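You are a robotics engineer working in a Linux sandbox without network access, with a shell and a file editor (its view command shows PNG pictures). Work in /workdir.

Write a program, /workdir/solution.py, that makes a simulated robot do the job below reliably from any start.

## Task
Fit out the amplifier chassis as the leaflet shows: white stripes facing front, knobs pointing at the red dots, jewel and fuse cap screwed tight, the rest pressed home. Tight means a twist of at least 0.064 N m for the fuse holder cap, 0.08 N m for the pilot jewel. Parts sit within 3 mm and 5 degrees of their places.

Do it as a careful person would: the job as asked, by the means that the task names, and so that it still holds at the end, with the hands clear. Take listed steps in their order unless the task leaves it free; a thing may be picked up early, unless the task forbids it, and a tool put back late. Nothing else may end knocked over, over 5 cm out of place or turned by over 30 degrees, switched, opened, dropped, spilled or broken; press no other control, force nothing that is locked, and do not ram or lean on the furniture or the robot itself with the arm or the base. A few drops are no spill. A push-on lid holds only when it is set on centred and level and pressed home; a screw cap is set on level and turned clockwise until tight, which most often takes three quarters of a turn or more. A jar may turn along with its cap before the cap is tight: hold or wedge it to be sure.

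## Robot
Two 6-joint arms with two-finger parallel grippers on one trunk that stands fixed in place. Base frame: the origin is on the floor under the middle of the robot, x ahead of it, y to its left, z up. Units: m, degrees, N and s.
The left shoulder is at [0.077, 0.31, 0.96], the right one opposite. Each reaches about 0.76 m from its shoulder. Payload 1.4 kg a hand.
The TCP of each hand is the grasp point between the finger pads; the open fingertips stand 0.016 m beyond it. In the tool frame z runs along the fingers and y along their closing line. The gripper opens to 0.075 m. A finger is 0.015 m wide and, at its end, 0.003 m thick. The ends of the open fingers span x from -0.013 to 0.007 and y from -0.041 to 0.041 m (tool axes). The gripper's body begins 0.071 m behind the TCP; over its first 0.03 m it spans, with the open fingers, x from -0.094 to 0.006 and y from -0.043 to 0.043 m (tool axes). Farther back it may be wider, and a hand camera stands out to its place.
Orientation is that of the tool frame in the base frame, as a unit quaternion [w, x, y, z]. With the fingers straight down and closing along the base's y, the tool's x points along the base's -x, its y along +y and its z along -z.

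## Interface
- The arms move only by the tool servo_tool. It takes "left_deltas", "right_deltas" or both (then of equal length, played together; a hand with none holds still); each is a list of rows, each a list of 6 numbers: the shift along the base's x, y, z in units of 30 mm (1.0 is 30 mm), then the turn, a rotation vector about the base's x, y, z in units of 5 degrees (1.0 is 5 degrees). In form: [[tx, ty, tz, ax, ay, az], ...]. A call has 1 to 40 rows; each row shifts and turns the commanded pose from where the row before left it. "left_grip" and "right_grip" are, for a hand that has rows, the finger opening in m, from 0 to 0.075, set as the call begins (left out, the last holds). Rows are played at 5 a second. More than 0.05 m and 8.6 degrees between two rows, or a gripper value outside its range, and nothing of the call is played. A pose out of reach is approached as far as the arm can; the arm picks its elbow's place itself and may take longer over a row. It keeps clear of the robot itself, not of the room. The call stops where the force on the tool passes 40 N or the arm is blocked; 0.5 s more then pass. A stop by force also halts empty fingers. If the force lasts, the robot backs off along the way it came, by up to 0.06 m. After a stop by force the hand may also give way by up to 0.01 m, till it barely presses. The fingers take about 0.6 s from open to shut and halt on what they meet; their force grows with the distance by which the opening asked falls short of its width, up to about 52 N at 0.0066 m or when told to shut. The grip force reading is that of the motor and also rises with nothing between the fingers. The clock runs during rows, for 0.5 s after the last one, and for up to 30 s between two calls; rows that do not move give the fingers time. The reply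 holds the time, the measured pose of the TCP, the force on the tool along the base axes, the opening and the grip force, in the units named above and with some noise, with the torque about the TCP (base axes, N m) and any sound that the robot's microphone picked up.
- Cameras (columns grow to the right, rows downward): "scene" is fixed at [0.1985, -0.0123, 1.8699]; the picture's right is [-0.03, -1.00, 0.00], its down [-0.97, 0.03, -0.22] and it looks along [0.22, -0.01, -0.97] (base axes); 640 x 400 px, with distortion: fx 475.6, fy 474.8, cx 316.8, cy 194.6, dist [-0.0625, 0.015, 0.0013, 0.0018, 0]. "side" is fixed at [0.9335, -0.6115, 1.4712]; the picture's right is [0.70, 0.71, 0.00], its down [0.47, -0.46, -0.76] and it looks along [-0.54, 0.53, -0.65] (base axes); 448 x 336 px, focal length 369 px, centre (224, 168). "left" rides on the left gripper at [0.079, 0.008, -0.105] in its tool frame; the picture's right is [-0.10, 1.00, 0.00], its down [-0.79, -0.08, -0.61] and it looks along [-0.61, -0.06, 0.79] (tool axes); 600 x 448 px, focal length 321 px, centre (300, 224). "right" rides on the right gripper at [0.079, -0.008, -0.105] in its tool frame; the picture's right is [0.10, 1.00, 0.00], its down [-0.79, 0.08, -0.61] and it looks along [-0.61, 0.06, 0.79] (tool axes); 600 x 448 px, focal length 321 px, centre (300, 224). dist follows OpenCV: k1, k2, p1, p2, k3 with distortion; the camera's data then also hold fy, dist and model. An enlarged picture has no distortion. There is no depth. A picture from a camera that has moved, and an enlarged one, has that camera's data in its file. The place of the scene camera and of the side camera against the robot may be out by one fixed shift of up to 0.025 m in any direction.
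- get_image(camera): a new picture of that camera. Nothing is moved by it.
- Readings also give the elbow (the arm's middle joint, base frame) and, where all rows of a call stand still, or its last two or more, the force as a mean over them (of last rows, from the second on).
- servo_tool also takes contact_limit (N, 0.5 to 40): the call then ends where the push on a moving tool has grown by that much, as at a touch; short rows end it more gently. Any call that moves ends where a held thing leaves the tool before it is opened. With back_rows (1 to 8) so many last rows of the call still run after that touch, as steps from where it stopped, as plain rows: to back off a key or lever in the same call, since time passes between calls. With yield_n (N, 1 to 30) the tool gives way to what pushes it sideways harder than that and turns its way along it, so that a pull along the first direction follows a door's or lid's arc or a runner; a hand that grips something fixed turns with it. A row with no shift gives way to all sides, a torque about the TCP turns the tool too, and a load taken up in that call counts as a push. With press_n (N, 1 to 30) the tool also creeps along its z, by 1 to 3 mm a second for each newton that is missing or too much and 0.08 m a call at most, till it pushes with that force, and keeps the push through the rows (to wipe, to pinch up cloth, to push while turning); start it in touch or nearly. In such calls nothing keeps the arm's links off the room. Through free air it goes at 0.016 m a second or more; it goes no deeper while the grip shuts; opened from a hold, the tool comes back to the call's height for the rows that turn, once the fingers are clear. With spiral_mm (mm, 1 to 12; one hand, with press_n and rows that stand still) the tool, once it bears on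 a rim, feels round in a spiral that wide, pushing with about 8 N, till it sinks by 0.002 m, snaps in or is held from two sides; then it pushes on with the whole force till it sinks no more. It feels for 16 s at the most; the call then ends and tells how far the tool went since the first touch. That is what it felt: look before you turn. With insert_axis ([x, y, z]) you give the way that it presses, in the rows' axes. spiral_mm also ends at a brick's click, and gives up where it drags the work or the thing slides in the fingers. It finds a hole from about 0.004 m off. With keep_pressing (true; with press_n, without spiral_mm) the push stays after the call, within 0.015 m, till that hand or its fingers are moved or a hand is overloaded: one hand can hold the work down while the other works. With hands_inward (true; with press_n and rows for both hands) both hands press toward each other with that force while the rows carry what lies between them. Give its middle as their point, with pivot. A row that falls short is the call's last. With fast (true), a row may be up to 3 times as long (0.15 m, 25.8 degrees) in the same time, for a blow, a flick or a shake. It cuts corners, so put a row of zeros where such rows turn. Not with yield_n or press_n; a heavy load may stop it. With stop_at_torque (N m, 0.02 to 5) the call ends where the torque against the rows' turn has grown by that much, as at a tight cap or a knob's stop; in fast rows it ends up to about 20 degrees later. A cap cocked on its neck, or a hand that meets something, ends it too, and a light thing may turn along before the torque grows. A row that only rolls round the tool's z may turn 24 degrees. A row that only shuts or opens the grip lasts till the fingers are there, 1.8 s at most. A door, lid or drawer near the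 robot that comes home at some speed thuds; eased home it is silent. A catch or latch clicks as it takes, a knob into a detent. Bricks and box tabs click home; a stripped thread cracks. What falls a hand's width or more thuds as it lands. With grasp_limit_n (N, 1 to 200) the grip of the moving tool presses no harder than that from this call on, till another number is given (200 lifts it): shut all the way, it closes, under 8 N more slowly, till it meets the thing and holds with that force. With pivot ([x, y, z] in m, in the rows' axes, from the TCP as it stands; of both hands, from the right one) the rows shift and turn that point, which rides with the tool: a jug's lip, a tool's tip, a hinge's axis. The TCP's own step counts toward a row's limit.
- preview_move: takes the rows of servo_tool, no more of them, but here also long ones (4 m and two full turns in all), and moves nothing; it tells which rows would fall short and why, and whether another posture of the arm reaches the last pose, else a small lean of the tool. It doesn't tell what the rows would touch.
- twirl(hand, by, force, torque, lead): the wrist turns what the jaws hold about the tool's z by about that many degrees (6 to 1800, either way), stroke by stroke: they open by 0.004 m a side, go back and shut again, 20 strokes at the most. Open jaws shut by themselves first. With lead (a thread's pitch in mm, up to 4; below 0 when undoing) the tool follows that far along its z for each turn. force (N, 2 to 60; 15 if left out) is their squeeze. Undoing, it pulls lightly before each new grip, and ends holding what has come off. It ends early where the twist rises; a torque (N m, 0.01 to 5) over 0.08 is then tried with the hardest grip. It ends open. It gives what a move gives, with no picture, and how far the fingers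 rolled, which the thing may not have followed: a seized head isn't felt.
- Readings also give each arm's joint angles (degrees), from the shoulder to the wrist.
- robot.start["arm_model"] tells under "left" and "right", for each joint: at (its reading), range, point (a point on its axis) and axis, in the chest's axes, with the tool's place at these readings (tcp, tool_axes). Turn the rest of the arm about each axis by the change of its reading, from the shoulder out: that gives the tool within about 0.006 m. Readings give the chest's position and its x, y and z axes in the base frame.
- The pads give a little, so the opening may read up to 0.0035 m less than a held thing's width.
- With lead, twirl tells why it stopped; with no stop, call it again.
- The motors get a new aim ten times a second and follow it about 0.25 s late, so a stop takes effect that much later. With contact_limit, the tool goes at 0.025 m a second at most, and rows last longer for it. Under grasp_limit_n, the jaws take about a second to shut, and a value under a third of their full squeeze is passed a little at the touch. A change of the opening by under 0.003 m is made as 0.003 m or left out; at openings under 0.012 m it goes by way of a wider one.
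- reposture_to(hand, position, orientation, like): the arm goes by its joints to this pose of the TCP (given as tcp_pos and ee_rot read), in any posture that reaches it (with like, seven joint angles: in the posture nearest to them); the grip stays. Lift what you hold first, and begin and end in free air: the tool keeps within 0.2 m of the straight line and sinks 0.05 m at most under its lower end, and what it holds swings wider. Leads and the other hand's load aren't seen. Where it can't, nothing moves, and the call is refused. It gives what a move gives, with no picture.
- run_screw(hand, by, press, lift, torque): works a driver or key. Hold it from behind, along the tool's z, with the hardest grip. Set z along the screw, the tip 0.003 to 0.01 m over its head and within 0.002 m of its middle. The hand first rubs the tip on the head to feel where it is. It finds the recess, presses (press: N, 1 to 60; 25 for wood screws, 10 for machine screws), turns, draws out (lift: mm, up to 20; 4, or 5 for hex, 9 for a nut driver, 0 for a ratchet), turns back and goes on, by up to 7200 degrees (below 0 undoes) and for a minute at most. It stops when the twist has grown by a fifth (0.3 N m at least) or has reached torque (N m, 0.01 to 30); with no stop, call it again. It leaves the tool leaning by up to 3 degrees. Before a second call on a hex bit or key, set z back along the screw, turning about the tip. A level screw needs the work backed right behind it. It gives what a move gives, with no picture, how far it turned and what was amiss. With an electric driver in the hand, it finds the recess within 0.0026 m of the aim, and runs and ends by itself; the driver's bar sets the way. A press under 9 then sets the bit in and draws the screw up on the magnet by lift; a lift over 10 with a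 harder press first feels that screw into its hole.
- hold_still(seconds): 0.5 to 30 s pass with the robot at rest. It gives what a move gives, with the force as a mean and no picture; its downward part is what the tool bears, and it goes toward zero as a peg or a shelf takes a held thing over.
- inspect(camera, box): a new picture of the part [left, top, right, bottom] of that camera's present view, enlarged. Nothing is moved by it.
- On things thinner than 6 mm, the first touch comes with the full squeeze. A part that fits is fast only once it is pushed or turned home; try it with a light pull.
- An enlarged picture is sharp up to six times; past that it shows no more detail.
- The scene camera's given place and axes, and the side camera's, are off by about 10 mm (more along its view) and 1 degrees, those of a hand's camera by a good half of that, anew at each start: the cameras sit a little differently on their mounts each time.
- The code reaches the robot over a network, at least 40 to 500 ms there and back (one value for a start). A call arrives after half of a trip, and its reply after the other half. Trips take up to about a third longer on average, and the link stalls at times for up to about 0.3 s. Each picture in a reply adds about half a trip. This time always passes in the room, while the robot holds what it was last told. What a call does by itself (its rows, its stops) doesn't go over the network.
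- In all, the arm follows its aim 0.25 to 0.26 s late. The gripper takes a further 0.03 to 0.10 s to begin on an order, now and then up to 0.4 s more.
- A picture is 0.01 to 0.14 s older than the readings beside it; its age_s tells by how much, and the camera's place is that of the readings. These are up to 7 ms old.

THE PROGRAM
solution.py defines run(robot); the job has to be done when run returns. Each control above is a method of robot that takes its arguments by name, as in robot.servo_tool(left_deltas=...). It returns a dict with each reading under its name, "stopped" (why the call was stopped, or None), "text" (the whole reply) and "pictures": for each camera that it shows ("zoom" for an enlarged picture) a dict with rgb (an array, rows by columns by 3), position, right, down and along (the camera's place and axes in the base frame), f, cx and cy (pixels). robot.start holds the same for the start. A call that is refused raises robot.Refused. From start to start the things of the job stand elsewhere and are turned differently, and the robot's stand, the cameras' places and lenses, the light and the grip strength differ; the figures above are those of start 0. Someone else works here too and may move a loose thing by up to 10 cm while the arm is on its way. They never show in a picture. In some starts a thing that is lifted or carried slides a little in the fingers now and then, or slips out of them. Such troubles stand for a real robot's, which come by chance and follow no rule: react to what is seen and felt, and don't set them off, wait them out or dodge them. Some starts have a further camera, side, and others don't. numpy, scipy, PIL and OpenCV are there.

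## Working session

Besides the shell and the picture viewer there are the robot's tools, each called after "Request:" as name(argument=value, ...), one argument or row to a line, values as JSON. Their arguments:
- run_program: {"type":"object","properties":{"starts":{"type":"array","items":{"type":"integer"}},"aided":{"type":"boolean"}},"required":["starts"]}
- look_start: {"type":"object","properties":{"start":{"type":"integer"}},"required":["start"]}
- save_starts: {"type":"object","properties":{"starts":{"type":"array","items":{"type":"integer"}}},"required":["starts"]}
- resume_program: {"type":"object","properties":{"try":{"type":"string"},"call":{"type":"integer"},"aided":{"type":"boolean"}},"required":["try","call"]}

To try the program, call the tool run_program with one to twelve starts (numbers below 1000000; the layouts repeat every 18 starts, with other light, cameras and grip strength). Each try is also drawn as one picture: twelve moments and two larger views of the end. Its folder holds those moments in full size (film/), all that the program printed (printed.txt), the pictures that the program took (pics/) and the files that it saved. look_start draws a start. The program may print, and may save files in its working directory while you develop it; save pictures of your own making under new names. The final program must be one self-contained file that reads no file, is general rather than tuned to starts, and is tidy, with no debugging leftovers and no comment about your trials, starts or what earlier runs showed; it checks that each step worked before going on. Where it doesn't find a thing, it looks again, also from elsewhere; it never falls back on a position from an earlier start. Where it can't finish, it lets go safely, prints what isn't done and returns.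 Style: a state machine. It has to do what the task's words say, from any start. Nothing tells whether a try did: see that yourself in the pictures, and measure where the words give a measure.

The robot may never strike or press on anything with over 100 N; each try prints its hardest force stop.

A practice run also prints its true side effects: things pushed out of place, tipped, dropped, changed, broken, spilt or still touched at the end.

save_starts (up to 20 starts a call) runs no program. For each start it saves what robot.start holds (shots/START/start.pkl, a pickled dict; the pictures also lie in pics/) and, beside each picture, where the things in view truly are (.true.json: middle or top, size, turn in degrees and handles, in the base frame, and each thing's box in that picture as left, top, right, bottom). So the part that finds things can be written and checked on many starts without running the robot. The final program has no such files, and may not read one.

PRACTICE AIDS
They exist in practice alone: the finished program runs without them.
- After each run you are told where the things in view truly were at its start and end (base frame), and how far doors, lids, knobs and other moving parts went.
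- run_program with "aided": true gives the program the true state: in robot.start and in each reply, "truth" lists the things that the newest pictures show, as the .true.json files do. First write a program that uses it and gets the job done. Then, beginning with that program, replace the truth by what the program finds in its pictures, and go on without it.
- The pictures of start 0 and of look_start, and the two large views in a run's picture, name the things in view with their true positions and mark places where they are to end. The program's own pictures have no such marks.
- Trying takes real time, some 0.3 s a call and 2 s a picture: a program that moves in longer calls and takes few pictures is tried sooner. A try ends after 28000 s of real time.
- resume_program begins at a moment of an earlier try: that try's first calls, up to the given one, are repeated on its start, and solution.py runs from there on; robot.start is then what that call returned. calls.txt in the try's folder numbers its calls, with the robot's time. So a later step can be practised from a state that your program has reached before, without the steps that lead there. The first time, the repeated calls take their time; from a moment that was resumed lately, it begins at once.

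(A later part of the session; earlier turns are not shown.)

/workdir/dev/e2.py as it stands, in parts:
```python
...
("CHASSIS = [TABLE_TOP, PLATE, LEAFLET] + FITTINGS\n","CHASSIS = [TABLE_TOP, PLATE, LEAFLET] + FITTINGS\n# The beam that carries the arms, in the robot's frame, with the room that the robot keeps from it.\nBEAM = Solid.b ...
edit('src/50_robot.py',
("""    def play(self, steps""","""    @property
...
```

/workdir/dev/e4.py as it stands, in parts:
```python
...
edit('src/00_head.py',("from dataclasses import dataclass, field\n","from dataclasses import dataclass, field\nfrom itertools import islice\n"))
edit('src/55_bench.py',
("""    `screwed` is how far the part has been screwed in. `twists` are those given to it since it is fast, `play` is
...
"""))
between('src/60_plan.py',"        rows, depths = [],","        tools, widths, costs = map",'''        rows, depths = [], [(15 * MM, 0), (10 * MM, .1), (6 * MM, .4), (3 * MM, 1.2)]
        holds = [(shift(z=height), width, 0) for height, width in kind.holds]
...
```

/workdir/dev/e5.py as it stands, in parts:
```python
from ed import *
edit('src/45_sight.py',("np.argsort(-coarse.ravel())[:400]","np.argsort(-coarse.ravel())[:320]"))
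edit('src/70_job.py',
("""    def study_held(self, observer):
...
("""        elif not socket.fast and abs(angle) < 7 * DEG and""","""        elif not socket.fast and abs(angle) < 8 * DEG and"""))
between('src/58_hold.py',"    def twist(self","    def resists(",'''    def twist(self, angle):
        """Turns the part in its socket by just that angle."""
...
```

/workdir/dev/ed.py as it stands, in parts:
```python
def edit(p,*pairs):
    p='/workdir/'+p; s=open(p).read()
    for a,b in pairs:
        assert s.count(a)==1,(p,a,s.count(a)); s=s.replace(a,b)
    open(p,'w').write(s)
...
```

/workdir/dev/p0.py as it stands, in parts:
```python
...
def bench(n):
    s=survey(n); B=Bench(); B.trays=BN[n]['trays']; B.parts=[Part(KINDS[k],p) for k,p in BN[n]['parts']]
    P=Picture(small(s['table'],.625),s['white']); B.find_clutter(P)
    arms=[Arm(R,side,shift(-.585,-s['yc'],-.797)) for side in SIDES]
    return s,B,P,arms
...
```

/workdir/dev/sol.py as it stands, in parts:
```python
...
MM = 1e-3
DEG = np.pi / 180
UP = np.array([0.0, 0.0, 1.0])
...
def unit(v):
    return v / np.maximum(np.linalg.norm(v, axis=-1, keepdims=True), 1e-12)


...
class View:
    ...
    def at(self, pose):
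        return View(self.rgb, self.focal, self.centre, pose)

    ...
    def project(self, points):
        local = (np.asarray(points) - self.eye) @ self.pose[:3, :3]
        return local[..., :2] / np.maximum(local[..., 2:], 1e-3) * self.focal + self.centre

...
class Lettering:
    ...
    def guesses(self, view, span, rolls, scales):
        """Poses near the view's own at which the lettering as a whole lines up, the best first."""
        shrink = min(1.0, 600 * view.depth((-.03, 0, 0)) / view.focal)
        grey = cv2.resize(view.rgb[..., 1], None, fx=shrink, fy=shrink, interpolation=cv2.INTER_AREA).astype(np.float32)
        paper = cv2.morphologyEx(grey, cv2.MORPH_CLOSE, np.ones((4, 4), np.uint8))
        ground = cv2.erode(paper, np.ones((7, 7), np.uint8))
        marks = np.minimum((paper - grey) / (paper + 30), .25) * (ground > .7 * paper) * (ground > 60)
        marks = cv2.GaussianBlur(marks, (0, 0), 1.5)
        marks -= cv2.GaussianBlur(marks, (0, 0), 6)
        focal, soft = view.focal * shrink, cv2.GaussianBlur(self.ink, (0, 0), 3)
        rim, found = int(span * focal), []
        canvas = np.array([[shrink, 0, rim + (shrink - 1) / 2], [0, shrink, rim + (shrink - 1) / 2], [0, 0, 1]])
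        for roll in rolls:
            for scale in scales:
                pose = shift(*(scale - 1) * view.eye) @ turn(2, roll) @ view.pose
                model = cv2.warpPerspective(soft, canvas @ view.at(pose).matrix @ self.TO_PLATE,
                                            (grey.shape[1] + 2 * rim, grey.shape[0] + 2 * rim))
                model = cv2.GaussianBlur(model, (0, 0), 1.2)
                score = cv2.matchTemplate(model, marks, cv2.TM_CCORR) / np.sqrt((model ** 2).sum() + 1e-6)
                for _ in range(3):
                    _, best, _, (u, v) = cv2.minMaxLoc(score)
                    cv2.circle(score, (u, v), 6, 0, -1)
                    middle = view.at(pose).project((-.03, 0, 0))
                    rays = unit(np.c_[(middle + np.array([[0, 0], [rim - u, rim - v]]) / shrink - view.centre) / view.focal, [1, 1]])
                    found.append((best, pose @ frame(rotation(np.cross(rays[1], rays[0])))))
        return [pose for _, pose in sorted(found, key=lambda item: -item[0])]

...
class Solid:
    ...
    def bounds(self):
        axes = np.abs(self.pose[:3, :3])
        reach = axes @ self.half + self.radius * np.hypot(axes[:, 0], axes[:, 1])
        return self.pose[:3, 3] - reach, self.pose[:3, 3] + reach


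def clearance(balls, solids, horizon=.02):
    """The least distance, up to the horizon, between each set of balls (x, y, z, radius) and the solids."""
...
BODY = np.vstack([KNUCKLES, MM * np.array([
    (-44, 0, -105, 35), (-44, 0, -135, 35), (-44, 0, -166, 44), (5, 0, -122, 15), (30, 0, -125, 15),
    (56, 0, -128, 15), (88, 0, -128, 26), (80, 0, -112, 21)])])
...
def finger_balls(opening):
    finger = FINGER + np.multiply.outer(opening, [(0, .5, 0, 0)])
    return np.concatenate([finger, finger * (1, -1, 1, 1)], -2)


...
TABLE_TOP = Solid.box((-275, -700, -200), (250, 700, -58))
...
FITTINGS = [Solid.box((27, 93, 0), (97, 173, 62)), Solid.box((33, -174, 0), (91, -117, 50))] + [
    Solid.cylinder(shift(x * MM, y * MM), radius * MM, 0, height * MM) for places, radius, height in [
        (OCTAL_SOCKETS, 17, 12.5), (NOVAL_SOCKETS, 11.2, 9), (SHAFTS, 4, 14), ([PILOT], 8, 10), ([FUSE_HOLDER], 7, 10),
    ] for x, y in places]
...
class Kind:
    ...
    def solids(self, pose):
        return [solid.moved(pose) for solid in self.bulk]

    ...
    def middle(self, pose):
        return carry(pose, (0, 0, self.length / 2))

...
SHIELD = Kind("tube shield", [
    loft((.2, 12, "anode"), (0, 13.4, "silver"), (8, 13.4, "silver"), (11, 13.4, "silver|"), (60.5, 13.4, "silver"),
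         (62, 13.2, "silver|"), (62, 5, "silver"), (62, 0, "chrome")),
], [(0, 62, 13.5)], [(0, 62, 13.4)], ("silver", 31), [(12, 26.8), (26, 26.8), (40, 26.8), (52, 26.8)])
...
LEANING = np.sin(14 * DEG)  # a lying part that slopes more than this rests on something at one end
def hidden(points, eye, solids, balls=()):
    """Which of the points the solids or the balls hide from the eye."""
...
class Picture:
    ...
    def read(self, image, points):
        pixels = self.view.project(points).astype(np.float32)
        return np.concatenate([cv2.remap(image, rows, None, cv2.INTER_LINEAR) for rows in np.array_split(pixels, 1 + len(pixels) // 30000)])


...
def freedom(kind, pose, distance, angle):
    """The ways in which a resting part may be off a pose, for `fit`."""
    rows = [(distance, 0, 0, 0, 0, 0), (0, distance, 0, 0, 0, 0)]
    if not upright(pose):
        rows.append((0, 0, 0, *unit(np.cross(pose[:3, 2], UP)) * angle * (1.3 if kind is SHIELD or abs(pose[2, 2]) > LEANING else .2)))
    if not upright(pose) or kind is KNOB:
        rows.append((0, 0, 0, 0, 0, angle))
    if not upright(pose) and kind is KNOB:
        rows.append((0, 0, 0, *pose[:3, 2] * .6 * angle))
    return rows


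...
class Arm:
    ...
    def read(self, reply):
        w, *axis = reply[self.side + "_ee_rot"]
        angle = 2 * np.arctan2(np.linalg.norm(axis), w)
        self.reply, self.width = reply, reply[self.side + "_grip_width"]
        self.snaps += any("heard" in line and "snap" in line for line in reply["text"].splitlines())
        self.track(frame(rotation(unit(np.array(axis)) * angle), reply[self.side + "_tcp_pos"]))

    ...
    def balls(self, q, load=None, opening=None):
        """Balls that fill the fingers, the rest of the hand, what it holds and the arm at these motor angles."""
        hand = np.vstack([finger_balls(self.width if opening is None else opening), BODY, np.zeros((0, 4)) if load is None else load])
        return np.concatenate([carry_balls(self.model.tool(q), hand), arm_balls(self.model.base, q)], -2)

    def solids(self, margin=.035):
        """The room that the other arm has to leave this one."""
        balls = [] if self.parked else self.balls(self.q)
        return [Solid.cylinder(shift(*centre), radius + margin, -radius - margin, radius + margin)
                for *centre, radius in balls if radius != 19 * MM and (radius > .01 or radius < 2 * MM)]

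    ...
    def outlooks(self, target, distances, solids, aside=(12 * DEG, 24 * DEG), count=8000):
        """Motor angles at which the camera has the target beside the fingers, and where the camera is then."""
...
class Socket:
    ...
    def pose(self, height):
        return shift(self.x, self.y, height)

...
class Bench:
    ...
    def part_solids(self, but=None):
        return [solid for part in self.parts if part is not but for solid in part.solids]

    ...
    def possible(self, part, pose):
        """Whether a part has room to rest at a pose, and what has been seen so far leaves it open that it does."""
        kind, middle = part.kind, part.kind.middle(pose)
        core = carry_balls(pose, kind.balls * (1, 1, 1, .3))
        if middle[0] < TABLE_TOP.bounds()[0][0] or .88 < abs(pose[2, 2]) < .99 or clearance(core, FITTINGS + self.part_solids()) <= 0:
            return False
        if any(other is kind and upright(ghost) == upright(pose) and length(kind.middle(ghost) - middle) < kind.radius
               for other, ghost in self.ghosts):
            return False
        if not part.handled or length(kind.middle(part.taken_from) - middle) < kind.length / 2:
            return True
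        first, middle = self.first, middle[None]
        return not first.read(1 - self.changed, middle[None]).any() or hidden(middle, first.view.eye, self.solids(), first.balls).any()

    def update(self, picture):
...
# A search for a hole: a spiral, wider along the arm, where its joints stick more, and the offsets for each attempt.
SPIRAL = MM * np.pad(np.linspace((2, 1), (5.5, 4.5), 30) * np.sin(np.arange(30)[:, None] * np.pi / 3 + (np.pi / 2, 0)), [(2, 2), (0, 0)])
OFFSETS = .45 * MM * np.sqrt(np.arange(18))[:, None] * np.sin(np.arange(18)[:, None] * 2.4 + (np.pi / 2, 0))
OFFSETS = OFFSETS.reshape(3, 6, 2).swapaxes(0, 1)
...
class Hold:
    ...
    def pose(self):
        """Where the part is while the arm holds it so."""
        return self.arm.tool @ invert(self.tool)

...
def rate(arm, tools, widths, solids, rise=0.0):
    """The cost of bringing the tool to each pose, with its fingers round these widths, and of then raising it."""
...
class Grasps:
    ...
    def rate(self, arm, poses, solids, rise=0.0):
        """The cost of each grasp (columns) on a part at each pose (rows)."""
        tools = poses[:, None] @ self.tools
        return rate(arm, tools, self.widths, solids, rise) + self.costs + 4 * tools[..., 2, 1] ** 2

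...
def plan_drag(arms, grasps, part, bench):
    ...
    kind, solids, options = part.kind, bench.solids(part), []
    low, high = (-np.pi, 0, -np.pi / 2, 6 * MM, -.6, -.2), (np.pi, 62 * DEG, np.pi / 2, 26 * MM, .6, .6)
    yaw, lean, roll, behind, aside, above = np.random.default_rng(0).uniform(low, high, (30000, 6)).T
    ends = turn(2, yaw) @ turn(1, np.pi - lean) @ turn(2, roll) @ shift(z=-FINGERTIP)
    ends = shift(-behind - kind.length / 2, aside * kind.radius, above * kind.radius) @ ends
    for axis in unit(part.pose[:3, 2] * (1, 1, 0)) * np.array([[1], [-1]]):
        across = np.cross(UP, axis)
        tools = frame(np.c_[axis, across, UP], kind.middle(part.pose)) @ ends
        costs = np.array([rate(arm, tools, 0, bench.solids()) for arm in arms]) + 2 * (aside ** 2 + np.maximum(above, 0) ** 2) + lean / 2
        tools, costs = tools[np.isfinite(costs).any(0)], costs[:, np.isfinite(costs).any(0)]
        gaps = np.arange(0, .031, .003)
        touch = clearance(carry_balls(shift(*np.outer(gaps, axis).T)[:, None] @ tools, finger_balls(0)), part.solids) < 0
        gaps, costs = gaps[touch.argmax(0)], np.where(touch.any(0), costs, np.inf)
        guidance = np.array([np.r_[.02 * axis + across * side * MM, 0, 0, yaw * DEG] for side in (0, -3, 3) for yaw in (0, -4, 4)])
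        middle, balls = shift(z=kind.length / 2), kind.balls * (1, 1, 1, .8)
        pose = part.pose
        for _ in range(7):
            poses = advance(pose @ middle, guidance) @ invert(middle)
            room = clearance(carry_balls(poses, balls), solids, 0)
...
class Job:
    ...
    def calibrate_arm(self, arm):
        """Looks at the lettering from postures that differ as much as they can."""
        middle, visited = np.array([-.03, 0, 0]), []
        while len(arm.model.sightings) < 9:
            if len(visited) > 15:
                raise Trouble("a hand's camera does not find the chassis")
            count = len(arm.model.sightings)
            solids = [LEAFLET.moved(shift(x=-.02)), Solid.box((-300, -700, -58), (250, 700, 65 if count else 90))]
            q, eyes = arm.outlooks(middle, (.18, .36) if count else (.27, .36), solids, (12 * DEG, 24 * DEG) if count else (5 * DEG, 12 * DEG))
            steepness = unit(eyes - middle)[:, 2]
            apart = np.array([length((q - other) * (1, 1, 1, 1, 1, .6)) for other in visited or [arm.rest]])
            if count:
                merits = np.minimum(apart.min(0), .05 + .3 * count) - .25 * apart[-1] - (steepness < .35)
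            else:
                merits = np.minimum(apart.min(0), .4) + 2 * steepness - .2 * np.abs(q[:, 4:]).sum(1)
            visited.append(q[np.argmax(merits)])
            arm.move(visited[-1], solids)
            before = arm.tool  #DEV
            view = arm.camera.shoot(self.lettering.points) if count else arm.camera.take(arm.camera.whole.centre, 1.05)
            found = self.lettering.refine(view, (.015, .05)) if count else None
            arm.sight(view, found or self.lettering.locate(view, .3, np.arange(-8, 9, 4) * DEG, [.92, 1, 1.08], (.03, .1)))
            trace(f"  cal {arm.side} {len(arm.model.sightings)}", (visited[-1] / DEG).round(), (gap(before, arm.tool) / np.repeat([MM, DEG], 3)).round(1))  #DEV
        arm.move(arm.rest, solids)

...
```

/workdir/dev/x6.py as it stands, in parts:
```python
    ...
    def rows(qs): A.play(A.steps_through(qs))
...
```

```bash
cd /workdir/dev && cat > e1.py <<'EOF'
from ed import *
edit('src/20_view.py',
 ("""                    middle = view.at(pose).project((-.03, 0, 0))
                    rays = unit(np.c_[(middle + np.array([[0, 0], [rim - u, rim - v]]) / shrink - view.centre) / view.focal, [1, 1]])
""","""                    pixels = view.at(pose).project((-.03, 0, 0)) + np.array([[0, 0], [rim - u, rim - v]]) / shrink
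                    rays = unit(np.c_[(pixels - view.centre) / view.focal, [1, 1]])
"""))
edit('src/45_sight.py',
 ("""        return np.concatenate([cv2.remap(image, rows, None, cv2.INTER_LINEAR) for rows in np.array_split(pixels, 1 + len(pixels) // 30000)])
""","""        batches = np.array_split(pixels, 1 + len(pixels) // 30000)
        return np.concatenate([cv2.remap(image, rows, None, cv2.INTER_LINEAR) for rows in batches])
"""),
 ("""        rows.append((0, 0, 0, *unit(np.cross(pose[:3, 2], UP)) * angle * (1.3 if kind is SHIELD or abs(pose[2, 2]) > LEANING else .2)))
""","""        slope = angle * (1.3 if kind is SHIELD or abs(pose[2, 2]) > LEANING else .2)
        rows.append((0, 0, 0, *unit(np.cross(pose[:3, 2], UP)) * slope))
"""))
edit('src/50_robot.py',
 ("""        hand = np.vstack([finger_balls(self.width if opening is None else opening), BODY, np.zeros((0, 4)) if load is None else load])
""","""        fingers = finger_balls(self.width if opening is None else opening)
        hand = np.vstack([fingers, BODY] if load is None else [fingers, BODY, load])
"""))
edit('src/55_bench.py',
 ("""        if middle[0] < TABLE_TOP.bounds()[0][0] or .88 < abs(pose[2, 2]) < .99 or clearance(core, FITTINGS + self.part_solids()) <= 0:
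""","""        unsteady = middle[0] < TABLE_TOP.bounds()[0][0] or .88 < abs(pose[2, 2]) < .99
        if unsteady or clearance(core, FITTINGS + self.part_solids()) <= 0:
"""),
 ("""        return not first.read(1 - self.changed, middle[None]).any() or hidden(middle, first.view.eye, self.solids(), first.balls).any()
""","""        unchanged = first.read(1 - self.changed, middle[None]).any()
        return not unchanged or hidden(middle, first.view.eye, self.solids(), first.balls).any()
"""))
edit('src/58_hold.py',
 ("""SPIRAL = MM * np.pad(np.linspace((2, 1), (5.5, 4.5), 30) * np.sin(np.arange(30)[:, None] * np.pi / 3 + (np.pi / 2, 0)), [(2, 2), (0, 0)])
""","""SPIRAL = MM * np.linspace((2, 1), (5.5, 4.5), 30) * np.sin(np.arange(30)[:, None] * np.pi / 3 + (np.pi / 2, 0))
SPIRAL = np.pad(SPIRAL, [(2, 2), (0, 0)])
"""))
edit('src/60_plan.py',
 ("""        costs = np.array([rate(arm, tools, 0, bench.solids()) for arm in arms]) + 2 * (aside ** 2 + np.maximum(above, 0) ** 2) + lean / 2
""","""        costs = np.array([rate(arm, tools, 0, bench.solids()) for arm in arms])
        costs += 2 * (aside ** 2 + np.maximum(above, 0) ** 2) + lean / 2
"""))
edit('src/70_job.py',
 ("""            q, eyes = arm.outlooks(middle, (.18, .36) if count else (.27, .36), solids, (12 * DEG, 24 * DEG) if count else (5 * DEG, 12 * DEG))
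""","""            distances, aside = ((.18, .36), (12 * DEG, 24 * DEG)) if count else ((.27, .36), (5 * DEG, 12 * DEG))
            q, eyes = arm.outlooks(middle, distances, solids, aside)
"""))
EOF
python3 e1.py; cd ..; python3 dev/build.py final; python3 dev/lint.py; cd dev && cp sol.py /tmp/sol_dev.py && (cat ../solution.py; grep '^KINDS' /tmp/sol_dev.py) > sol.py && OMP_NUM_THREADS=1 python3 mock.py 21 28 | cut -c1-100; cp /tmp/sol_dev.py sol.py; cd ..; rm -rf dev/src_041; cp -r src dev/src_041
```

```text
2534 lines
unused arg place read
unused arg place read
dev? 57 return skew * np.arctan2(sine, (np.trace(matrix[:3, :3]) - 1) / 2) / max(sine, 1e-12)
21 done 17 t=1889 calls 1005 cpu 50 
28 done 17 t=1988 calls 1057 cpu 56 
```

Request:
run_program(
  starts=[148,149,150,151,152,153,154,155,156,157,158,159],
)

```text
start 148: the program ran to its end; ended at 1871 s after 1147 calls; force stops 0; side effects: none; picture: runs/041_start148/film.png
truly, at the start (base frame, m): mains fuse middle [0.463, -0.195, 0.761], turned -90.0 degrees; rectifier tube middle [0.583, 0.4, 0.801], turned -90.0 degrees; power tube middle [0.68, 0.327, 0.755], turned 169.0 degrees; power tube middle [0.503, 0.31, 0.791], turned -90.0 degrees; preamp tube middle [0.356, 0.486, 0.75], turned 130.0 degrees; preamp tube middle [0.412, 0.468, 0.75], turned 61.0 degrees; preamp tube middle [0.643, 0.446, 0.75], turned -1.0 degrees; tube shield middle [0.677, -0.228, 0.754], turned 63.0 degrees; tube shield middle [0.596, -0.167, 0.769], turned -131.0 degrees; tube shield middle [0.346, -0.366, 0.754], turned -178.0 degrees; can capacitor middle [0.503, 0.4, 0.786], turned -90.0 degrees; fuse holder cap middle [0.403, -0.215, 0.766], turned -90.0 degrees; pilot jewel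 middle [0.403, -0.3, 0.772], turned -90.0 degrees; pointer knob middle [0.525, -0.195, 0.765], turned -90.0 degrees; pointer knob middle [0.525, -0.255, 0.765], turned -90.0 degrees; pointer knob middle [0.525, -0.315, 0.765], turned -90.0 degrees
truly, at the end (base frame, m): rectifier tube middle [0.645, 0.1, 0.854], turned -90.0 degrees; power tube middle [0.645, -0.024, 0.844], turned -91.0 degrees; power tube middle [0.645, 0.038, 0.844], turned -90.0 degrees; preamp tube middle [0.583, 0.07, 0.829], turned 162.0 degrees; preamp tube middle [0.583, 0.007, 0.829], turned 135.0 degrees; preamp tube middle [0.583, -0.056, 0.829], turned 158.0 degrees; tube shield middle [0.583, -0.056, 0.83], turned 175.0 degrees; tube shield middle [0.583, 0.007, 0.83], turned 123.0 degrees; tube shield middle [0.583, 0.07, 0.83], turned 167.0 degrees; can capacitor middle [0.574, 0.175, 0.839], turned -90.0 degrees; fuse holder cap middle [0.517, 0.2, 0.812], turned -37.0 degrees; pilot jewel middle [0.523, 0.125, 0.818], turned -105.0 degrees; pointer knob middle [0.525, -0.086, 0.81], turned -91.0 degrees; pointer knob middle [0.525, -0.024, 0.81], turned -91.0 degrees; pointer knob middle [0.525, 0.038, 0.81], turned -91.0 degrees
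The chassis is fitted out.

start 149: the program ran to its end; ended at 1966 s after 1100 calls; force stops 0; side effects: none; picture: runs/041_start149/film.png
truly, at the start (base frame, m): mains fuse middle [0.463, -0.195, 0.761], turned -90.0 degrees; rectifier tube middle [0.583, 0.4, 0.801], turned -90.0 degrees; power tube middle [0.583, 0.31, 0.791], turned -90.0 degrees; power tube middle [0.503, 0.31, 0.791], turned -90.0 degrees; preamp tube middle [0.575, 0.479, 0.75], turned 130.0 degrees; preamp tube middle [0.332, 0.346, 0.75], turned -91.0 degrees; preamp tube middle [0.447, 0.478, 0.75], turned 139.0 degrees; tube shield middle [0.652, -0.201, 0.762], turned 74.0 degrees; tube shield middle [0.585, -0.228, 0.77], turned -68.0 degrees; tube shield middle [0.601, -0.384, 0.754], turned 1.0 degrees; can capacitor middle [0.503, 0.4, 0.786], turned -90.0 degrees; pilot bulb middle [0.463, -0.275, 0.76], turned -90.0 degrees; fuse holder cap middle [0.422, -0.205, 0.766], turned 18.0 degrees; pilot jewel middle [0.403, -0.3, 0.772], turned -90.0 degrees; pointer knob middle [0.525, -0.195, 0.765], turned -90.0 degrees; pointer knob middle [0.513, -0.262, 0.765], turned 127.0 degrees
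truly, at the end (base frame, m): rectifier tube middle [0.645, 0.1, 0.854], turned -90.0 degrees; power tube middle [0.645, -0.024, 0.844], turned -90.0 degrees; power tube middle [0.645, 0.038, 0.844], turned -90.0 degrees; preamp tube middle [0.583, -0.056, 0.829], turned -164.0 degrees; preamp tube middle [0.583, 0.07, 0.829], turned 158.0 degrees; preamp tube middle [0.583, 0.007, 0.829], turned -75.0 degrees; tube shield middle [0.583, 0.07, 0.83], turned -125.0 degrees; tube shield middle [0.583, 0.007, 0.83], turned 132.0 degrees; tube shield middle [0.583, -0.056, 0.83], turned -156.0 degrees; can capacitor middle [0.573, 0.175, 0.839], turned -90.0 degrees; fuse holder cap middle [0.517, 0.2, 0.812], turned 63.0 degrees; pilot jewel middle [0.523, 0.125, 0.818], turned 14.0 degrees; pointer knob middle [0.525, -0.024, 0.81], turned -91.0 degrees; pointer knob middle [0.525, -0.086, 0.81], turned -91.0 degrees; pointer knob middle [0.525, 0.038, 0.81], turned -90.0 degrees
The chassis is fitted out.

start 150: the program ran to its end; ended at 1980 s after 1176 calls; force stops 0; side effects: none; picture: runs/041_start150/film.png
truly, at the start (base frame, m): mains fuse middle [0.463, -0.145, 0.761], turned -90.0 degrees; rectifier tube middle [0.585, 0.529, 0.758], turned 179.0 degrees; power tube middle [0.682, 0.386, 0.755], turned 87.0 degrees; power tube middle [0.489, 0.357, 0.791], turned -91.0 degrees; preamp tube middle [0.398, 0.511, 0.75], turned -4.0 degrees; preamp tube middle [0.482, 0.516, 0.75], turned 147.0 degrees; preamp tube middle [0.32, 0.346, 0.75], turned 162.0 degrees; tube shield middle [0.636, -0.146, 0.766], turned -1.0 degrees; tube shield middle [0.585, -0.219, 0.77], turned -141.0 degrees; tube shield middle [0.499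, -0.32, 0.754], turned 178.0 degrees; can capacitor middle [0.491, 0.447, 0.786], turned -91.0 degrees; pilot bulb middle [0.463, -0.225, 0.76], turned -90.0 degrees; fuse holder cap middle [0.403, -0.165, 0.766], turned -90.0 degrees; pilot jewel middle [0.403, -0.25, 0.772], turned -90.0 degrees; pointer knob middle [0.529, -0.158, 0.765], turned -31.0 degrees; pointer knob middle [0.525, -0.205, 0.765], turned -90.0 degrees
truly, at the end (base frame, m): rectifier tube middle [0.645, 0.15, 0.854], turned -90.0 degrees; power tube middle [0.645, 0.026, 0.844], turned -90.0 degrees; power tube middle [0.645, 0.088, 0.844], turned -89.0 degrees; preamp tube middle [0.583, -0.006, 0.829], turned -163.0 degrees; preamp tube middle [0.583, 0.12, 0.829], turned -130.0 degrees; preamp tube middle [0.583, 0.057, 0.829], turned -179.0 degrees; tube shield middle [0.583, -0.006, 0.83], turned 107.0 degrees; tube shield middle [0.583, 0.12, 0.83], turned 106.0 degrees; tube shield middle [0.583, 0.057, 0.83], turned -150.0 degrees; can capacitor middle [0.573, 0.225, 0.839], turned -90.0 degrees; pilot bulb middle [0.523, 0.175, 0.812], turned -58.0 degrees; fuse holder cap middle [0.517, 0.25, 0.812], turned -46.0 degrees; pilot jewel middle [0.523, 0.175, 0.818], turned -44.0 degrees; pointer knob middle [0.525, 0.026, 0.81], turned -91.0 degrees; pointer knob middle [0.525, -0.036, 0.81], turned -92.0 degrees; pointer knob middle [0.525, 0.088, 0.81], turned -91.0 degrees
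The chassis is fitted out.

start 151: the program ran to its end; ended at 2197 s after 1271 calls; force stops 0; side effects: none; picture: runs/041_start151/film.png
truly, at the start (base frame, m): mains fuse middle [0.446, -0.205, 0.761], turned -88.0 degrees; rectifier tube middle [0.547, 0.485, 0.758], turned 176.0 degrees; power tube middle [0.674, 0.332, 0.755], turned 146.0 degrees; power tube middle [0.486, 0.305, 0.791], turned -88.0 degrees; preamp tube middle [0.4, 0.483, 0.75], turned 27.0 degrees; preamp tube middle [0.395, 0.347, 0.779], turned -88.0 degrees; preamp tube middle [0.397, 0.287, 0.779], turned -88.0 degrees; tube shield middle [0.668, -0.202, 0.753], turned 171.0 degrees; tube shield middle [0.626, -0.176, 0.763], turned 63.0 degrees; tube shield middle [0.557, -0.452, 0.754], turned -57.0 degrees; can capacitor middle [0.483, 0.395, 0.786], turned -88.0 degrees; pilot bulb middle [0.45, -0.285, 0.76], turned -88.0 degrees; fuse holder cap middle [0.398, -0.213, 0.766], turned 160.0 degrees; pilot jewel middle [0.391, -0.312, 0.772], turned -88.0 degrees; pointer knob middle [0.509, -0.202, 0.765], turned -88.0 degrees; pointer knob middle [0.496, -0.249, 0.765], turned 60.0 degrees
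truly, at the end (base frame, m): rectifier tube middle [0.645, 0.1, 0.854], turned -90.0 degrees; power tube middle [0.645, -0.024, 0.844], turned -89.0 degrees; power tube middle [0.645, 0.038, 0.844], turned -89.0 degrees; preamp tube middle [0.583, -0.056, 0.829], turned -179.0 degrees; preamp tube middle [0.583, 0.07, 0.829], turned -60.0 degrees; preamp tube middle [0.583, 0.007, 0.829], turned -50.0 degrees; tube shield middle [0.583, -0.056, 0.83], turned 70.0 degrees; tube shield middle [0.583, 0.007, 0.83], turned 54.0 degrees; tube shield middle [0.583, 0.07, 0.83], turned -156.0 degrees; can capacitor middle [0.573, 0.175, 0.839], turned -90.0 degrees; fuse holder cap middle [0.517, 0.2, 0.812], turned -147.0 degrees; pilot jewel middle [0.523, 0.125, 0.818], turned -73.0 degrees; pointer knob middle [0.525, -0.024, 0.81], turned -91.0 degrees; pointer knob middle [0.525, -0.086, 0.81], turned -88.0 degrees; pointer knob middle [0.525, 0.038, 0.81], turned -91.0 degrees
The chassis is fitted out.

start 152: the program ran to its end; ended at 1750 s after 1136 calls; force stops 0; side effects: none; picture: runs/041_start152/film.png
truly, at the start (base frame, m): mains fuse middle [0.463, -0.192, 0.761], turned -90.0 degrees; rectifier tube middle [0.583, 0.4, 0.801], turned -90.0 degrees; power tube middle [0.669, 0.333, 0.755], turned -36.0 degrees; power tube middle [0.503, 0.31, 0.791], turned -90.0 degrees; preamp tube middle [0.591, 0.485, 0.75], turned 127.0 degrees; preamp tube middle [0.373, 0.465, 0.75], turned 104.0 degrees; preamp tube middle [0.538, 0.488, 0.75], turned -162.0 degrees; tube shield middle [0.62, -0.206, 0.769], turned 129.0 degrees; tube shield middle [0.675, -0.247, 0.754], turned 23.0 degrees; tube shield middle [0.515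, -0.412, 0.754], turned 60.0 degrees; can capacitor middle [0.503, 0.4, 0.786], turned -90.0 degrees; pilot bulb middle [0.462, -0.272, 0.76], turned -90.0 degrees; fuse holder cap middle [0.402, -0.212, 0.766], turned -90.0 degrees; pilot jewel middle [0.402, -0.297, 0.772], turned -90.0 degrees; pointer knob middle [0.525, -0.193, 0.765], turned -90.0 degrees; pointer knob middle [0.525, -0.253, 0.765], turned -90.0 degrees
truly, at the end (base frame, m): rectifier tube middle [0.645, 0.1, 0.854], turned -90.0 degrees; power tube middle [0.645, -0.024, 0.844], turned -90.0 degrees; power tube middle [0.645, 0.038, 0.844], turned -91.0 degrees; preamp tube middle [0.583, -0.056, 0.829], turned 171.0 degrees; preamp tube middle [0.583, 0.07, 0.829], turned 145.0 degrees; preamp tube middle [0.583, 0.007, 0.829], turned -149.0 degrees; tube shield middle [0.583, 0.07, 0.83], turned -173.0 degrees; tube shield middle [0.583, -0.056, 0.83], turned -170.0 degrees; tube shield middle [0.583, 0.007, 0.83], turned 34.0 degrees; can capacitor middle [0.573, 0.175, 0.839], turned -89.0 degrees; pilot bulb middle [0.523, 0.125, 0.812], turned -11.0 degrees; fuse holder cap middle [0.517, 0.2, 0.812], turned -38.0 degrees; pilot jewel middle [0.523, 0.125, 0.818], turned -97.0 degrees; pointer knob middle [0.525, -0.086, 0.81], turned -91.0 degrees; pointer knob middle [0.525, 0.038, 0.81], turned -91.0 degrees; pointer knob middle [0.525, -0.024, 0.81], turned -91.0 degrees
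The chassis is fitted out.

start 153: the program ran to its end; ended at 2066 s after 1180 calls; force stops 0; side effects: none; picture: runs/041_start153/film.png
truly, at the start (base frame, m): mains fuse middle [0.463, -0.245, 0.761], turned -90.0 degrees; rectifier tube middle [0.531, 0.471, 0.758], turned 164.0 degrees; power tube middle [0.656, 0.306, 0.756], turned 114.0 degrees; power tube middle [0.503, 0.26, 0.791], turned -90.0 degrees; preamp tube middle [0.543, 0.408, 0.75], turned 88.0 degrees; preamp tube middle [0.377, 0.435, 0.75], turned 26.0 degrees; preamp tube middle [0.586, 0.43, 0.75], turned 94.0 degrees; tube shield middle [0.673, -0.212, 0.754], turned -174.0 degrees; tube shield middle [0.67, -0.302, 0.754], turned -115.0 degrees; tube shield middle [0.368, -0.431, 0.754], turned -56.0 degrees; can capacitor middle [0.503, 0.35, 0.786], turned -90.0 degrees; pilot bulb middle [0.463, -0.325, 0.76], turned -90.0 degrees; fuse holder cap middle [0.42, -0.248, 0.766], turned 5.0 degrees; pilot jewel middle [0.427, -0.333, 0.767], turned -45.0 degrees; pointer knob middle [0.525, -0.245, 0.765], turned -90.0 degrees; pointer knob middle [0.525, -0.305, 0.765], turned -90.0 degrees
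truly, at the end (base frame, m): rectifier tube middle [0.645, 0.05, 0.854], turned -91.0 degrees; power tube middle [0.645, -0.074, 0.844], turned -89.0 degrees; power tube middle [0.645, -0.012, 0.844], turned -91.0 degrees; preamp tube middle [0.583, -0.106, 0.829], turned -145.0 degrees; preamp tube middle [0.583, 0.02, 0.829], turned 165.0 degrees; preamp tube middle [0.583, -0.043, 0.829], turned -169.0 degrees; tube shield middle [0.583, -0.106, 0.83], turned -88.0 degrees; tube shield middle [0.583, -0.043, 0.83], turned 179.0 degrees; tube shield middle [0.583, 0.02, 0.83], turned 171.0 degrees; can capacitor middle [0.572, 0.125, 0.84], turned -90.0 degrees; fuse holder cap middle [0.517, 0.15, 0.812], turned 88.0 degrees; pilot jewel middle [0.523, 0.075, 0.818], turned -107.0 degrees; pointer knob middle [0.525, -0.012, 0.81], turned -91.0 degrees; pointer knob middle [0.525, -0.074, 0.81], turned -91.0 degrees; pointer knob middle [0.525, -0.136, 0.81], turned -90.0 degrees
The chassis is fitted out.

start 154: the program ran to its end; ended at 2266 s after 1223 calls; force stops 0; side effects: none; picture: runs/041_start154/film.png
truly, at the start (base frame, m): mains fuse middle [0.463, -0.195, 0.761], turned -90.0 degrees; rectifier tube middle [0.611, 0.515, 0.759], turned 77.0 degrees; power tube middle [0.656, 0.267, 0.755], turned -55.0 degrees; power tube middle [0.503, 0.31, 0.791], turned -90.0 degrees; preamp tube middle [0.339, 0.358, 0.75], turned -90.0 degrees; preamp tube middle [0.469, 0.482, 0.75], turned -130.0 degrees; preamp tube middle [0.369, 0.462, 0.75], turned 179.0 degrees; tube shield middle [0.682, -0.169, 0.754], turned -116.0 degrees; tube shield middle [0.603, -0.148, 0.754], turned 92.0 degrees; tube shield middle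 [0.58, -0.335, 0.769], turned 137.0 degrees; can capacitor middle [0.503, 0.4, 0.786], turned -90.0 degrees; pilot bulb middle [0.463, -0.275, 0.76], turned -90.0 degrees; fuse holder cap middle [0.384, -0.215, 0.766], turned -27.0 degrees; pilot jewel middle [0.407, -0.314, 0.768], turned 36.0 degrees; pointer knob middle [0.525, -0.195, 0.765], turned -90.0 degrees; pointer knob middle [0.525, -0.255, 0.765], turned -90.0 degrees
truly, at the end (base frame, m): rectifier tube middle [0.645, 0.1, 0.854], turned -90.0 degrees; power tube middle [0.645, -0.024, 0.844], turned -89.0 degrees; power tube middle [0.645, 0.038, 0.844], turned -89.0 degrees; preamp tube middle [0.583, -0.056, 0.829], turned 174.0 degrees; preamp tube middle [0.583, 0.07, 0.829], turned -136.0 degrees; preamp tube middle [0.583, 0.007, 0.829], turned -165.0 degrees; tube shield middle [0.583, 0.007, 0.83], turned 147.0 degrees; tube shield middle [0.583, -0.056, 0.83], turned 58.0 degrees; tube shield middle [0.583, 0.07, 0.83], turned -163.0 degrees; can capacitor middle [0.573, 0.175, 0.839], turned -90.0 degrees; fuse holder cap middle [0.517, 0.2, 0.812], turned 28.0 degrees; pilot jewel middle [0.523, 0.125, 0.818], turned -176.0 degrees; pointer knob middle [0.525, 0.038, 0.81], turned -91.0 degrees; pointer knob middle [0.525, -0.086, 0.81], turned -90.0 degrees; pointer knob middle [0.525, -0.024, 0.81], turned -90.0 degrees
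The chassis is fitted out.

start 155: the program ran to its end; ended at 1931 s after 1166 calls; force stops 0; side effects: none; picture: runs/041_start155/film.png
truly, at the start (base frame, m): rectifier tube middle [0.583, 0.3, 0.801], turned -90.0 degrees; power tube middle [0.671, 0.213, 0.755], turned 180.0 degrees; power tube middle [0.503, 0.21, 0.791], turned -90.0 degrees; preamp tube middle [0.537, 0.376, 0.75], turned -135.0 degrees; preamp tube middle [0.468, 0.388, 0.75], turned 76.0 degrees; preamp tube middle [0.383, 0.364, 0.75], turned 100.0 degrees; tube shield middle [0.665, -0.357, 0.754], turned -138.0 degrees; tube shield middle [0.657, -0.308, 0.753], turned -86.0 degrees; tube shield middle [0.327, -0.424, 0.761], turned -142.0 degrees; can capacitor middle [0.503, 0.3, 0.786], turned -90.0 degrees; pilot bulb middle [0.463, -0.375, 0.76], turned -90.0 degrees; fuse holder cap middle [0.403, -0.315, 0.766], turned -90.0 degrees; pilot jewel middle [0.389, -0.385, 0.767], turned -115.0 degrees; pointer knob middle [0.525, -0.295, 0.765], turned -90.0 degrees; pointer knob middle [0.525, -0.355, 0.765], turned -90.0 degrees; pointer knob middle [0.521, -0.398, 0.765], turned 73.0 degrees
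truly, at the end (base frame, m): rectifier tube middle [0.645, 0.0, 0.854], turned -90.0 degrees; power tube middle [0.645, -0.124, 0.844], turned -90.0 degrees; power tube middle [0.645, -0.062, 0.844], turned -90.0 degrees; preamp tube middle [0.583, -0.156, 0.829], turned -126.0 degrees; preamp tube middle [0.583, -0.03, 0.829], turned 167.0 degrees; preamp tube middle [0.583, -0.093, 0.829], turned 160.0 degrees; tube shield middle [0.583, -0.093, 0.83], turned -157.0 degrees; tube shield middle [0.583, -0.156, 0.83], turned -145.0 degrees; tube shield middle [0.583, -0.03, 0.83], turned -164.0 degrees; can capacitor middle [0.573, 0.075, 0.839], turned -92.0 degrees; fuse holder cap middle [0.517, 0.1, 0.812], turned 14.0 degrees; pilot jewel middle [0.523, 0.025, 0.818], turned -140.0 degrees; pointer knob middle [0.525, -0.062, 0.81], turned -91.0 degrees; pointer knob middle [0.525, -0.124, 0.81], turned -91.0 degrees; pointer knob middle [0.525, -0.186, 0.81], turned -90.0 degrees
The chassis is fitted out.

start 156: the program ran to its end; ended at 1953 s after 1168 calls; force stops 0; side effects: none; picture: runs/041_start156/film.png
truly, at the start (base frame, m): mains fuse middle [0.45, -0.297, 0.761], turned -88.0 degrees; rectifier tube middle [0.568, 0.299, 0.801], turned -89.0 degrees; power tube middle [0.68, 0.229, 0.755], turned -6.0 degrees; power tube middle [0.49, 0.207, 0.791], turned -89.0 degrees; preamp tube middle [0.502, 0.379, 0.75], turned 45.0 degrees; preamp tube middle [0.392, 0.378, 0.75], turned -27.0 degrees; preamp tube middle [0.322, 0.253, 0.75], turned 77.0 degrees; tube shield middle [0.683, -0.355, 0.754], turned 135.0 degrees; tube shield middle [0.605, -0.346, 0.77], turned -168.0 degrees; tube shield middle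 [0.342, -0.295, 0.77], turned -171.0 degrees; can capacitor middle [0.488, 0.297, 0.786], turned -89.0 degrees; fuse holder cap middle [0.391, -0.319, 0.766], turned -88.0 degrees; pilot jewel middle [0.393, -0.404, 0.772], turned -88.0 degrees; pointer knob middle [0.513, -0.295, 0.765], turned -88.0 degrees; pointer knob middle [0.514, -0.355, 0.765], turned -88.0 degrees; pointer knob middle [0.507, -0.425, 0.765], turned 14.0 degrees
truly, at the end (base frame, m): rectifier tube middle [0.645, 0.0, 0.854], turned -90.0 degrees; power tube middle [0.645, -0.124, 0.844], turned -90.0 degrees; power tube middle [0.645, -0.062, 0.844], turned -91.0 degrees; preamp tube middle [0.583, -0.03, 0.829], turned 104.0 degrees; preamp tube middle [0.583, -0.093, 0.829], turned 165.0 degrees; preamp tube middle [0.583, -0.156, 0.829], turned 174.0 degrees; tube shield middle [0.583, -0.156, 0.83], turned -90.0 degrees; tube shield middle [0.583, -0.093, 0.83], turned 135.0 degrees; tube shield middle [0.583, -0.03, 0.83], turned -162.0 degrees; can capacitor middle [0.573, 0.075, 0.839], turned -90.0 degrees; fuse holder cap middle [0.517, 0.1, 0.812], turned -105.0 degrees; pilot jewel middle [0.523, 0.025, 0.818], turned 23.0 degrees; pointer knob middle [0.525, -0.062, 0.81], turned -91.0 degrees; pointer knob middle [0.525, -0.124, 0.81], turned -91.0 degrees; pointer knob middle [0.525, -0.186, 0.81], turned -89.0 degrees
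The chassis is fitted out.

start 157: the program ran to its end; ended at 2103 s after 1205 calls; force stops 0; side effects: none; picture: runs/041_start157/film.png
truly, at the start (base frame, m): mains fuse middle [0.463, -0.195, 0.761], turned -90.0 degrees; rectifier tube middle [0.451, 0.47, 0.758], turned -4.0 degrees; power tube middle [0.665, 0.356, 0.755], turned -175.0 degrees; power tube middle [0.508, 0.311, 0.791], turned -87.0 degrees; preamp tube middle [0.367, 0.465, 0.75], turned 151.0 degrees; preamp tube middle [0.416, 0.351, 0.779], turned -87.0 degrees; preamp tube middle [0.325, 0.303, 0.75], turned -141.0 degrees; tube shield middle [0.649, -0.26, 0.754], turned -87.0 degrees; tube shield middle [0.659, -0.185, 0.754], turned -74.0 degrees; tube shield middle [0.574, -0.324, 0.77], turned 132.0 degrees; can capacitor middle [0.503, 0.401, 0.786], turned -87.0 degrees; pilot bulb middle [0.463, -0.275, 0.76], turned -90.0 degrees; fuse holder cap middle [0.403, -0.215, 0.766], turned -90.0 degrees; pilot jewel middle [0.403, -0.3, 0.772], turned -90.0 degrees; pointer knob middle [0.525, -0.195, 0.765], turned -90.0 degrees; pointer knob middle [0.506, -0.248, 0.765], turned 6.0 degrees
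truly, at the end (base frame, m): mains fuse middle [0.517, 0.2, 0.802], turned -50.0 degrees; rectifier tube middle [0.645, 0.1, 0.854], turned -90.0 degrees; power tube middle [0.645, -0.024, 0.844], turned -89.0 degrees; power tube middle [0.645, 0.038, 0.844], turned -90.0 degrees; preamp tube middle [0.583, 0.007, 0.829], turned 150.0 degrees; preamp tube middle [0.583, 0.07, 0.829], turned -60.0 degrees; preamp tube middle [0.583, -0.056, 0.829], turned -142.0 degrees; tube shield middle [0.583, 0.007, 0.83], turned 132.0 degrees; tube shield middle [0.583, -0.056, 0.83], turned 174.0 degrees; tube shield middle [0.583, 0.07, 0.83], turned -46.0 degrees; can capacitor middle [0.573, 0.175, 0.839], turned -92.0 degrees; pilot bulb middle [0.523, 0.125, 0.812], turned -5.0 degrees; fuse holder cap middle [0.517, 0.2, 0.812], turned -36.0 degrees; pilot jewel middle [0.523, 0.125, 0.818], turned -106.0 degrees; pointer knob middle [0.525, -0.024, 0.81], turned -91.0 degrees; pointer knob middle [0.525, -0.086, 0.81], turned -91.0 degrees
The chassis is fitted out.

start 158: the program ran to its end; ended at 1971 s after 1209 calls; force stops 0; side effects: none; picture: runs/041_start158/film.png
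truly, at the start (base frame, m): mains fuse middle [0.463, -0.195, 0.761], turned -90.0 degrees; rectifier tube middle [0.395, 0.481, 0.758], turned -10.0 degrees; power tube middle [0.648, 0.305, 0.755], turned 165.0 degrees; power tube middle [0.483, 0.297, 0.791], turned -90.0 degrees; preamp tube middle [0.573, 0.464, 0.75], turned 179.0 degrees; preamp tube middle [0.394, 0.342, 0.779], turned -90.0 degrees; preamp tube middle [0.393, 0.282, 0.779], turned -90.0 degrees; tube shield middle [0.652, -0.255, 0.753], turned -30.0 degrees; tube shield middle [0.595, -0.208, 0.77], turned 103.0 degrees; tube shield middle [0.637, -0.333, 0.768], turned -77.0 degrees; can capacitor middle [0.484, 0.387, 0.786], turned -90.0 degrees; fuse holder cap middle [0.403, -0.215, 0.766], turned -90.0 degrees; pilot jewel middle [0.403, -0.3, 0.772], turned -90.0 degrees; pointer knob middle [0.525, -0.195, 0.765], turned -90.0 degrees; pointer knob middle [0.525, -0.255, 0.765], turned -90.0 degrees; pointer knob middle [0.525, -0.315, 0.765], turned -90.0 degrees
truly, at the end (base frame, m): rectifier tube middle [0.645, 0.1, 0.854], turned -90.0 degrees; power tube middle [0.645, -0.024, 0.844], turned -90.0 degrees; power tube middle [0.645, 0.038, 0.844], turned -91.0 degrees; preamp tube middle [0.583, -0.056, 0.829], turned -170.0 degrees; preamp tube middle [0.583, 0.07, 0.829], turned -61.0 degrees; preamp tube middle [0.583, 0.007, 0.829], turned -59.0 degrees; tube shield middle [0.583, -0.056, 0.83], turned 154.0 degrees; tube shield middle [0.583, 0.007, 0.83], turned 113.0 degrees; tube shield middle [0.583, 0.07, 0.83], turned -177.0 degrees; can capacitor middle [0.572, 0.175, 0.839], turned -91.0 degrees; fuse holder cap middle [0.517, 0.2, 0.812], turned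 -34.0 degrees; pilot jewel middle [0.523, 0.125, 0.818], turned 15.0 degrees; pointer knob middle [0.525, -0.086, 0.81], turned -91.0 degrees; pointer knob middle [0.525, -0.024, 0.81], turned -91.0 degrees; pointer knob middle [0.525, 0.038, 0.81], turned -91.0 degrees
The chassis is fitted out.

start 159: the program ran to its end; ended at 1889 s after 1118 calls; force stops 0; side effects: none; picture: runs/041_start159/film.png
truly, at the start (base frame, m): mains fuse middle [0.449, -0.207, 0.761], turned -87.0 degrees; rectifier tube middle [0.39, 0.478, 0.758], turned -3.0 degrees; power tube middle [0.583, 0.31, 0.791], turned -90.0 degrees; power tube middle [0.503, 0.31, 0.791], turned -90.0 degrees; preamp tube middle [0.324, 0.427, 0.75], turned 170.0 degrees; preamp tube middle [0.474, 0.478, 0.75], turned 117.0 degrees; preamp tube middle [0.413, 0.295, 0.779], turned -90.0 degrees; tube shield middle [0.601, -0.217, 0.77], turned -2.0 degrees; tube shield middle [0.578, -0.259, 0.787], turned -87.0 degrees; tube shield middle [0.625, -0.417, 0.754], turned 107.0 degrees; can capacitor middle [0.503, 0.4, 0.786], turned -90.0 degrees; pilot bulb middle [0.454, -0.286, 0.76], turned -87.0 degrees; fuse holder cap middle [0.391, -0.23, 0.766], turned -87.0 degrees; pilot jewel middle [0.396, -0.315, 0.772], turned -87.0 degrees; pointer knob middle [0.512, -0.203, 0.765], turned -87.0 degrees; pointer knob middle [0.515, -0.263, 0.765], turned -87.0 degrees
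truly, at the end (base frame, m): rectifier tube middle [0.645, 0.1, 0.854], turned -89.0 degrees; power tube middle [0.645, -0.024, 0.844], turned -90.0 degrees; power tube middle [0.645, 0.038, 0.844], turned -90.0 degrees; preamp tube middle [0.583, 0.007, 0.829], turned -164.0 degrees; preamp tube middle [0.583, -0.056, 0.829], turned 85.0 degrees; preamp tube middle [0.583, 0.07, 0.829], turned -158.0 degrees; tube shield middle [0.583, 0.007, 0.83], turned -164.0 degrees; tube shield middle [0.583, 0.07, 0.83], turned -66.0 degrees; tube shield middle [0.583, -0.056, 0.83], turned -155.0 degrees; can capacitor middle [0.572, 0.175, 0.839], turned -90.0 degrees; fuse holder cap middle [0.517, 0.2, 0.812], turned -34.0 degrees; pilot jewel middle [0.523, 0.125, 0.818], turned -44.0 degrees; pointer knob middle [0.525, 0.038, 0.81], turned -90.0 degrees; pointer knob middle [0.525, -0.024, 0.81], turned -91.0 degrees; pointer knob middle [0.525, -0.086, 0.81], turned -90.0 degrees
The chassis is fitted out.
```

```bash
cd /workdir/runs && ls 041_start153 | head -20 && sed -n '300,304p' 041_start153/calls.txt | cut -c1-600 && grep -c . 041_start153/calls.txt; grep -i -m3 "snap" 041_start153/calls.txt | cut -c1-500; grep -i -m3 "torque" 041_start153/calls.txt | cut -c1-700
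```

```text
calls.txt
film
film.png
pics
printed.txt
solution.py
300 524.8 s servo_tool
301 526.0 s servo_tool
302 527.2 s servo_tool
303 528.4 s servo_tool
304 529.8 s servo_tool
1180
```

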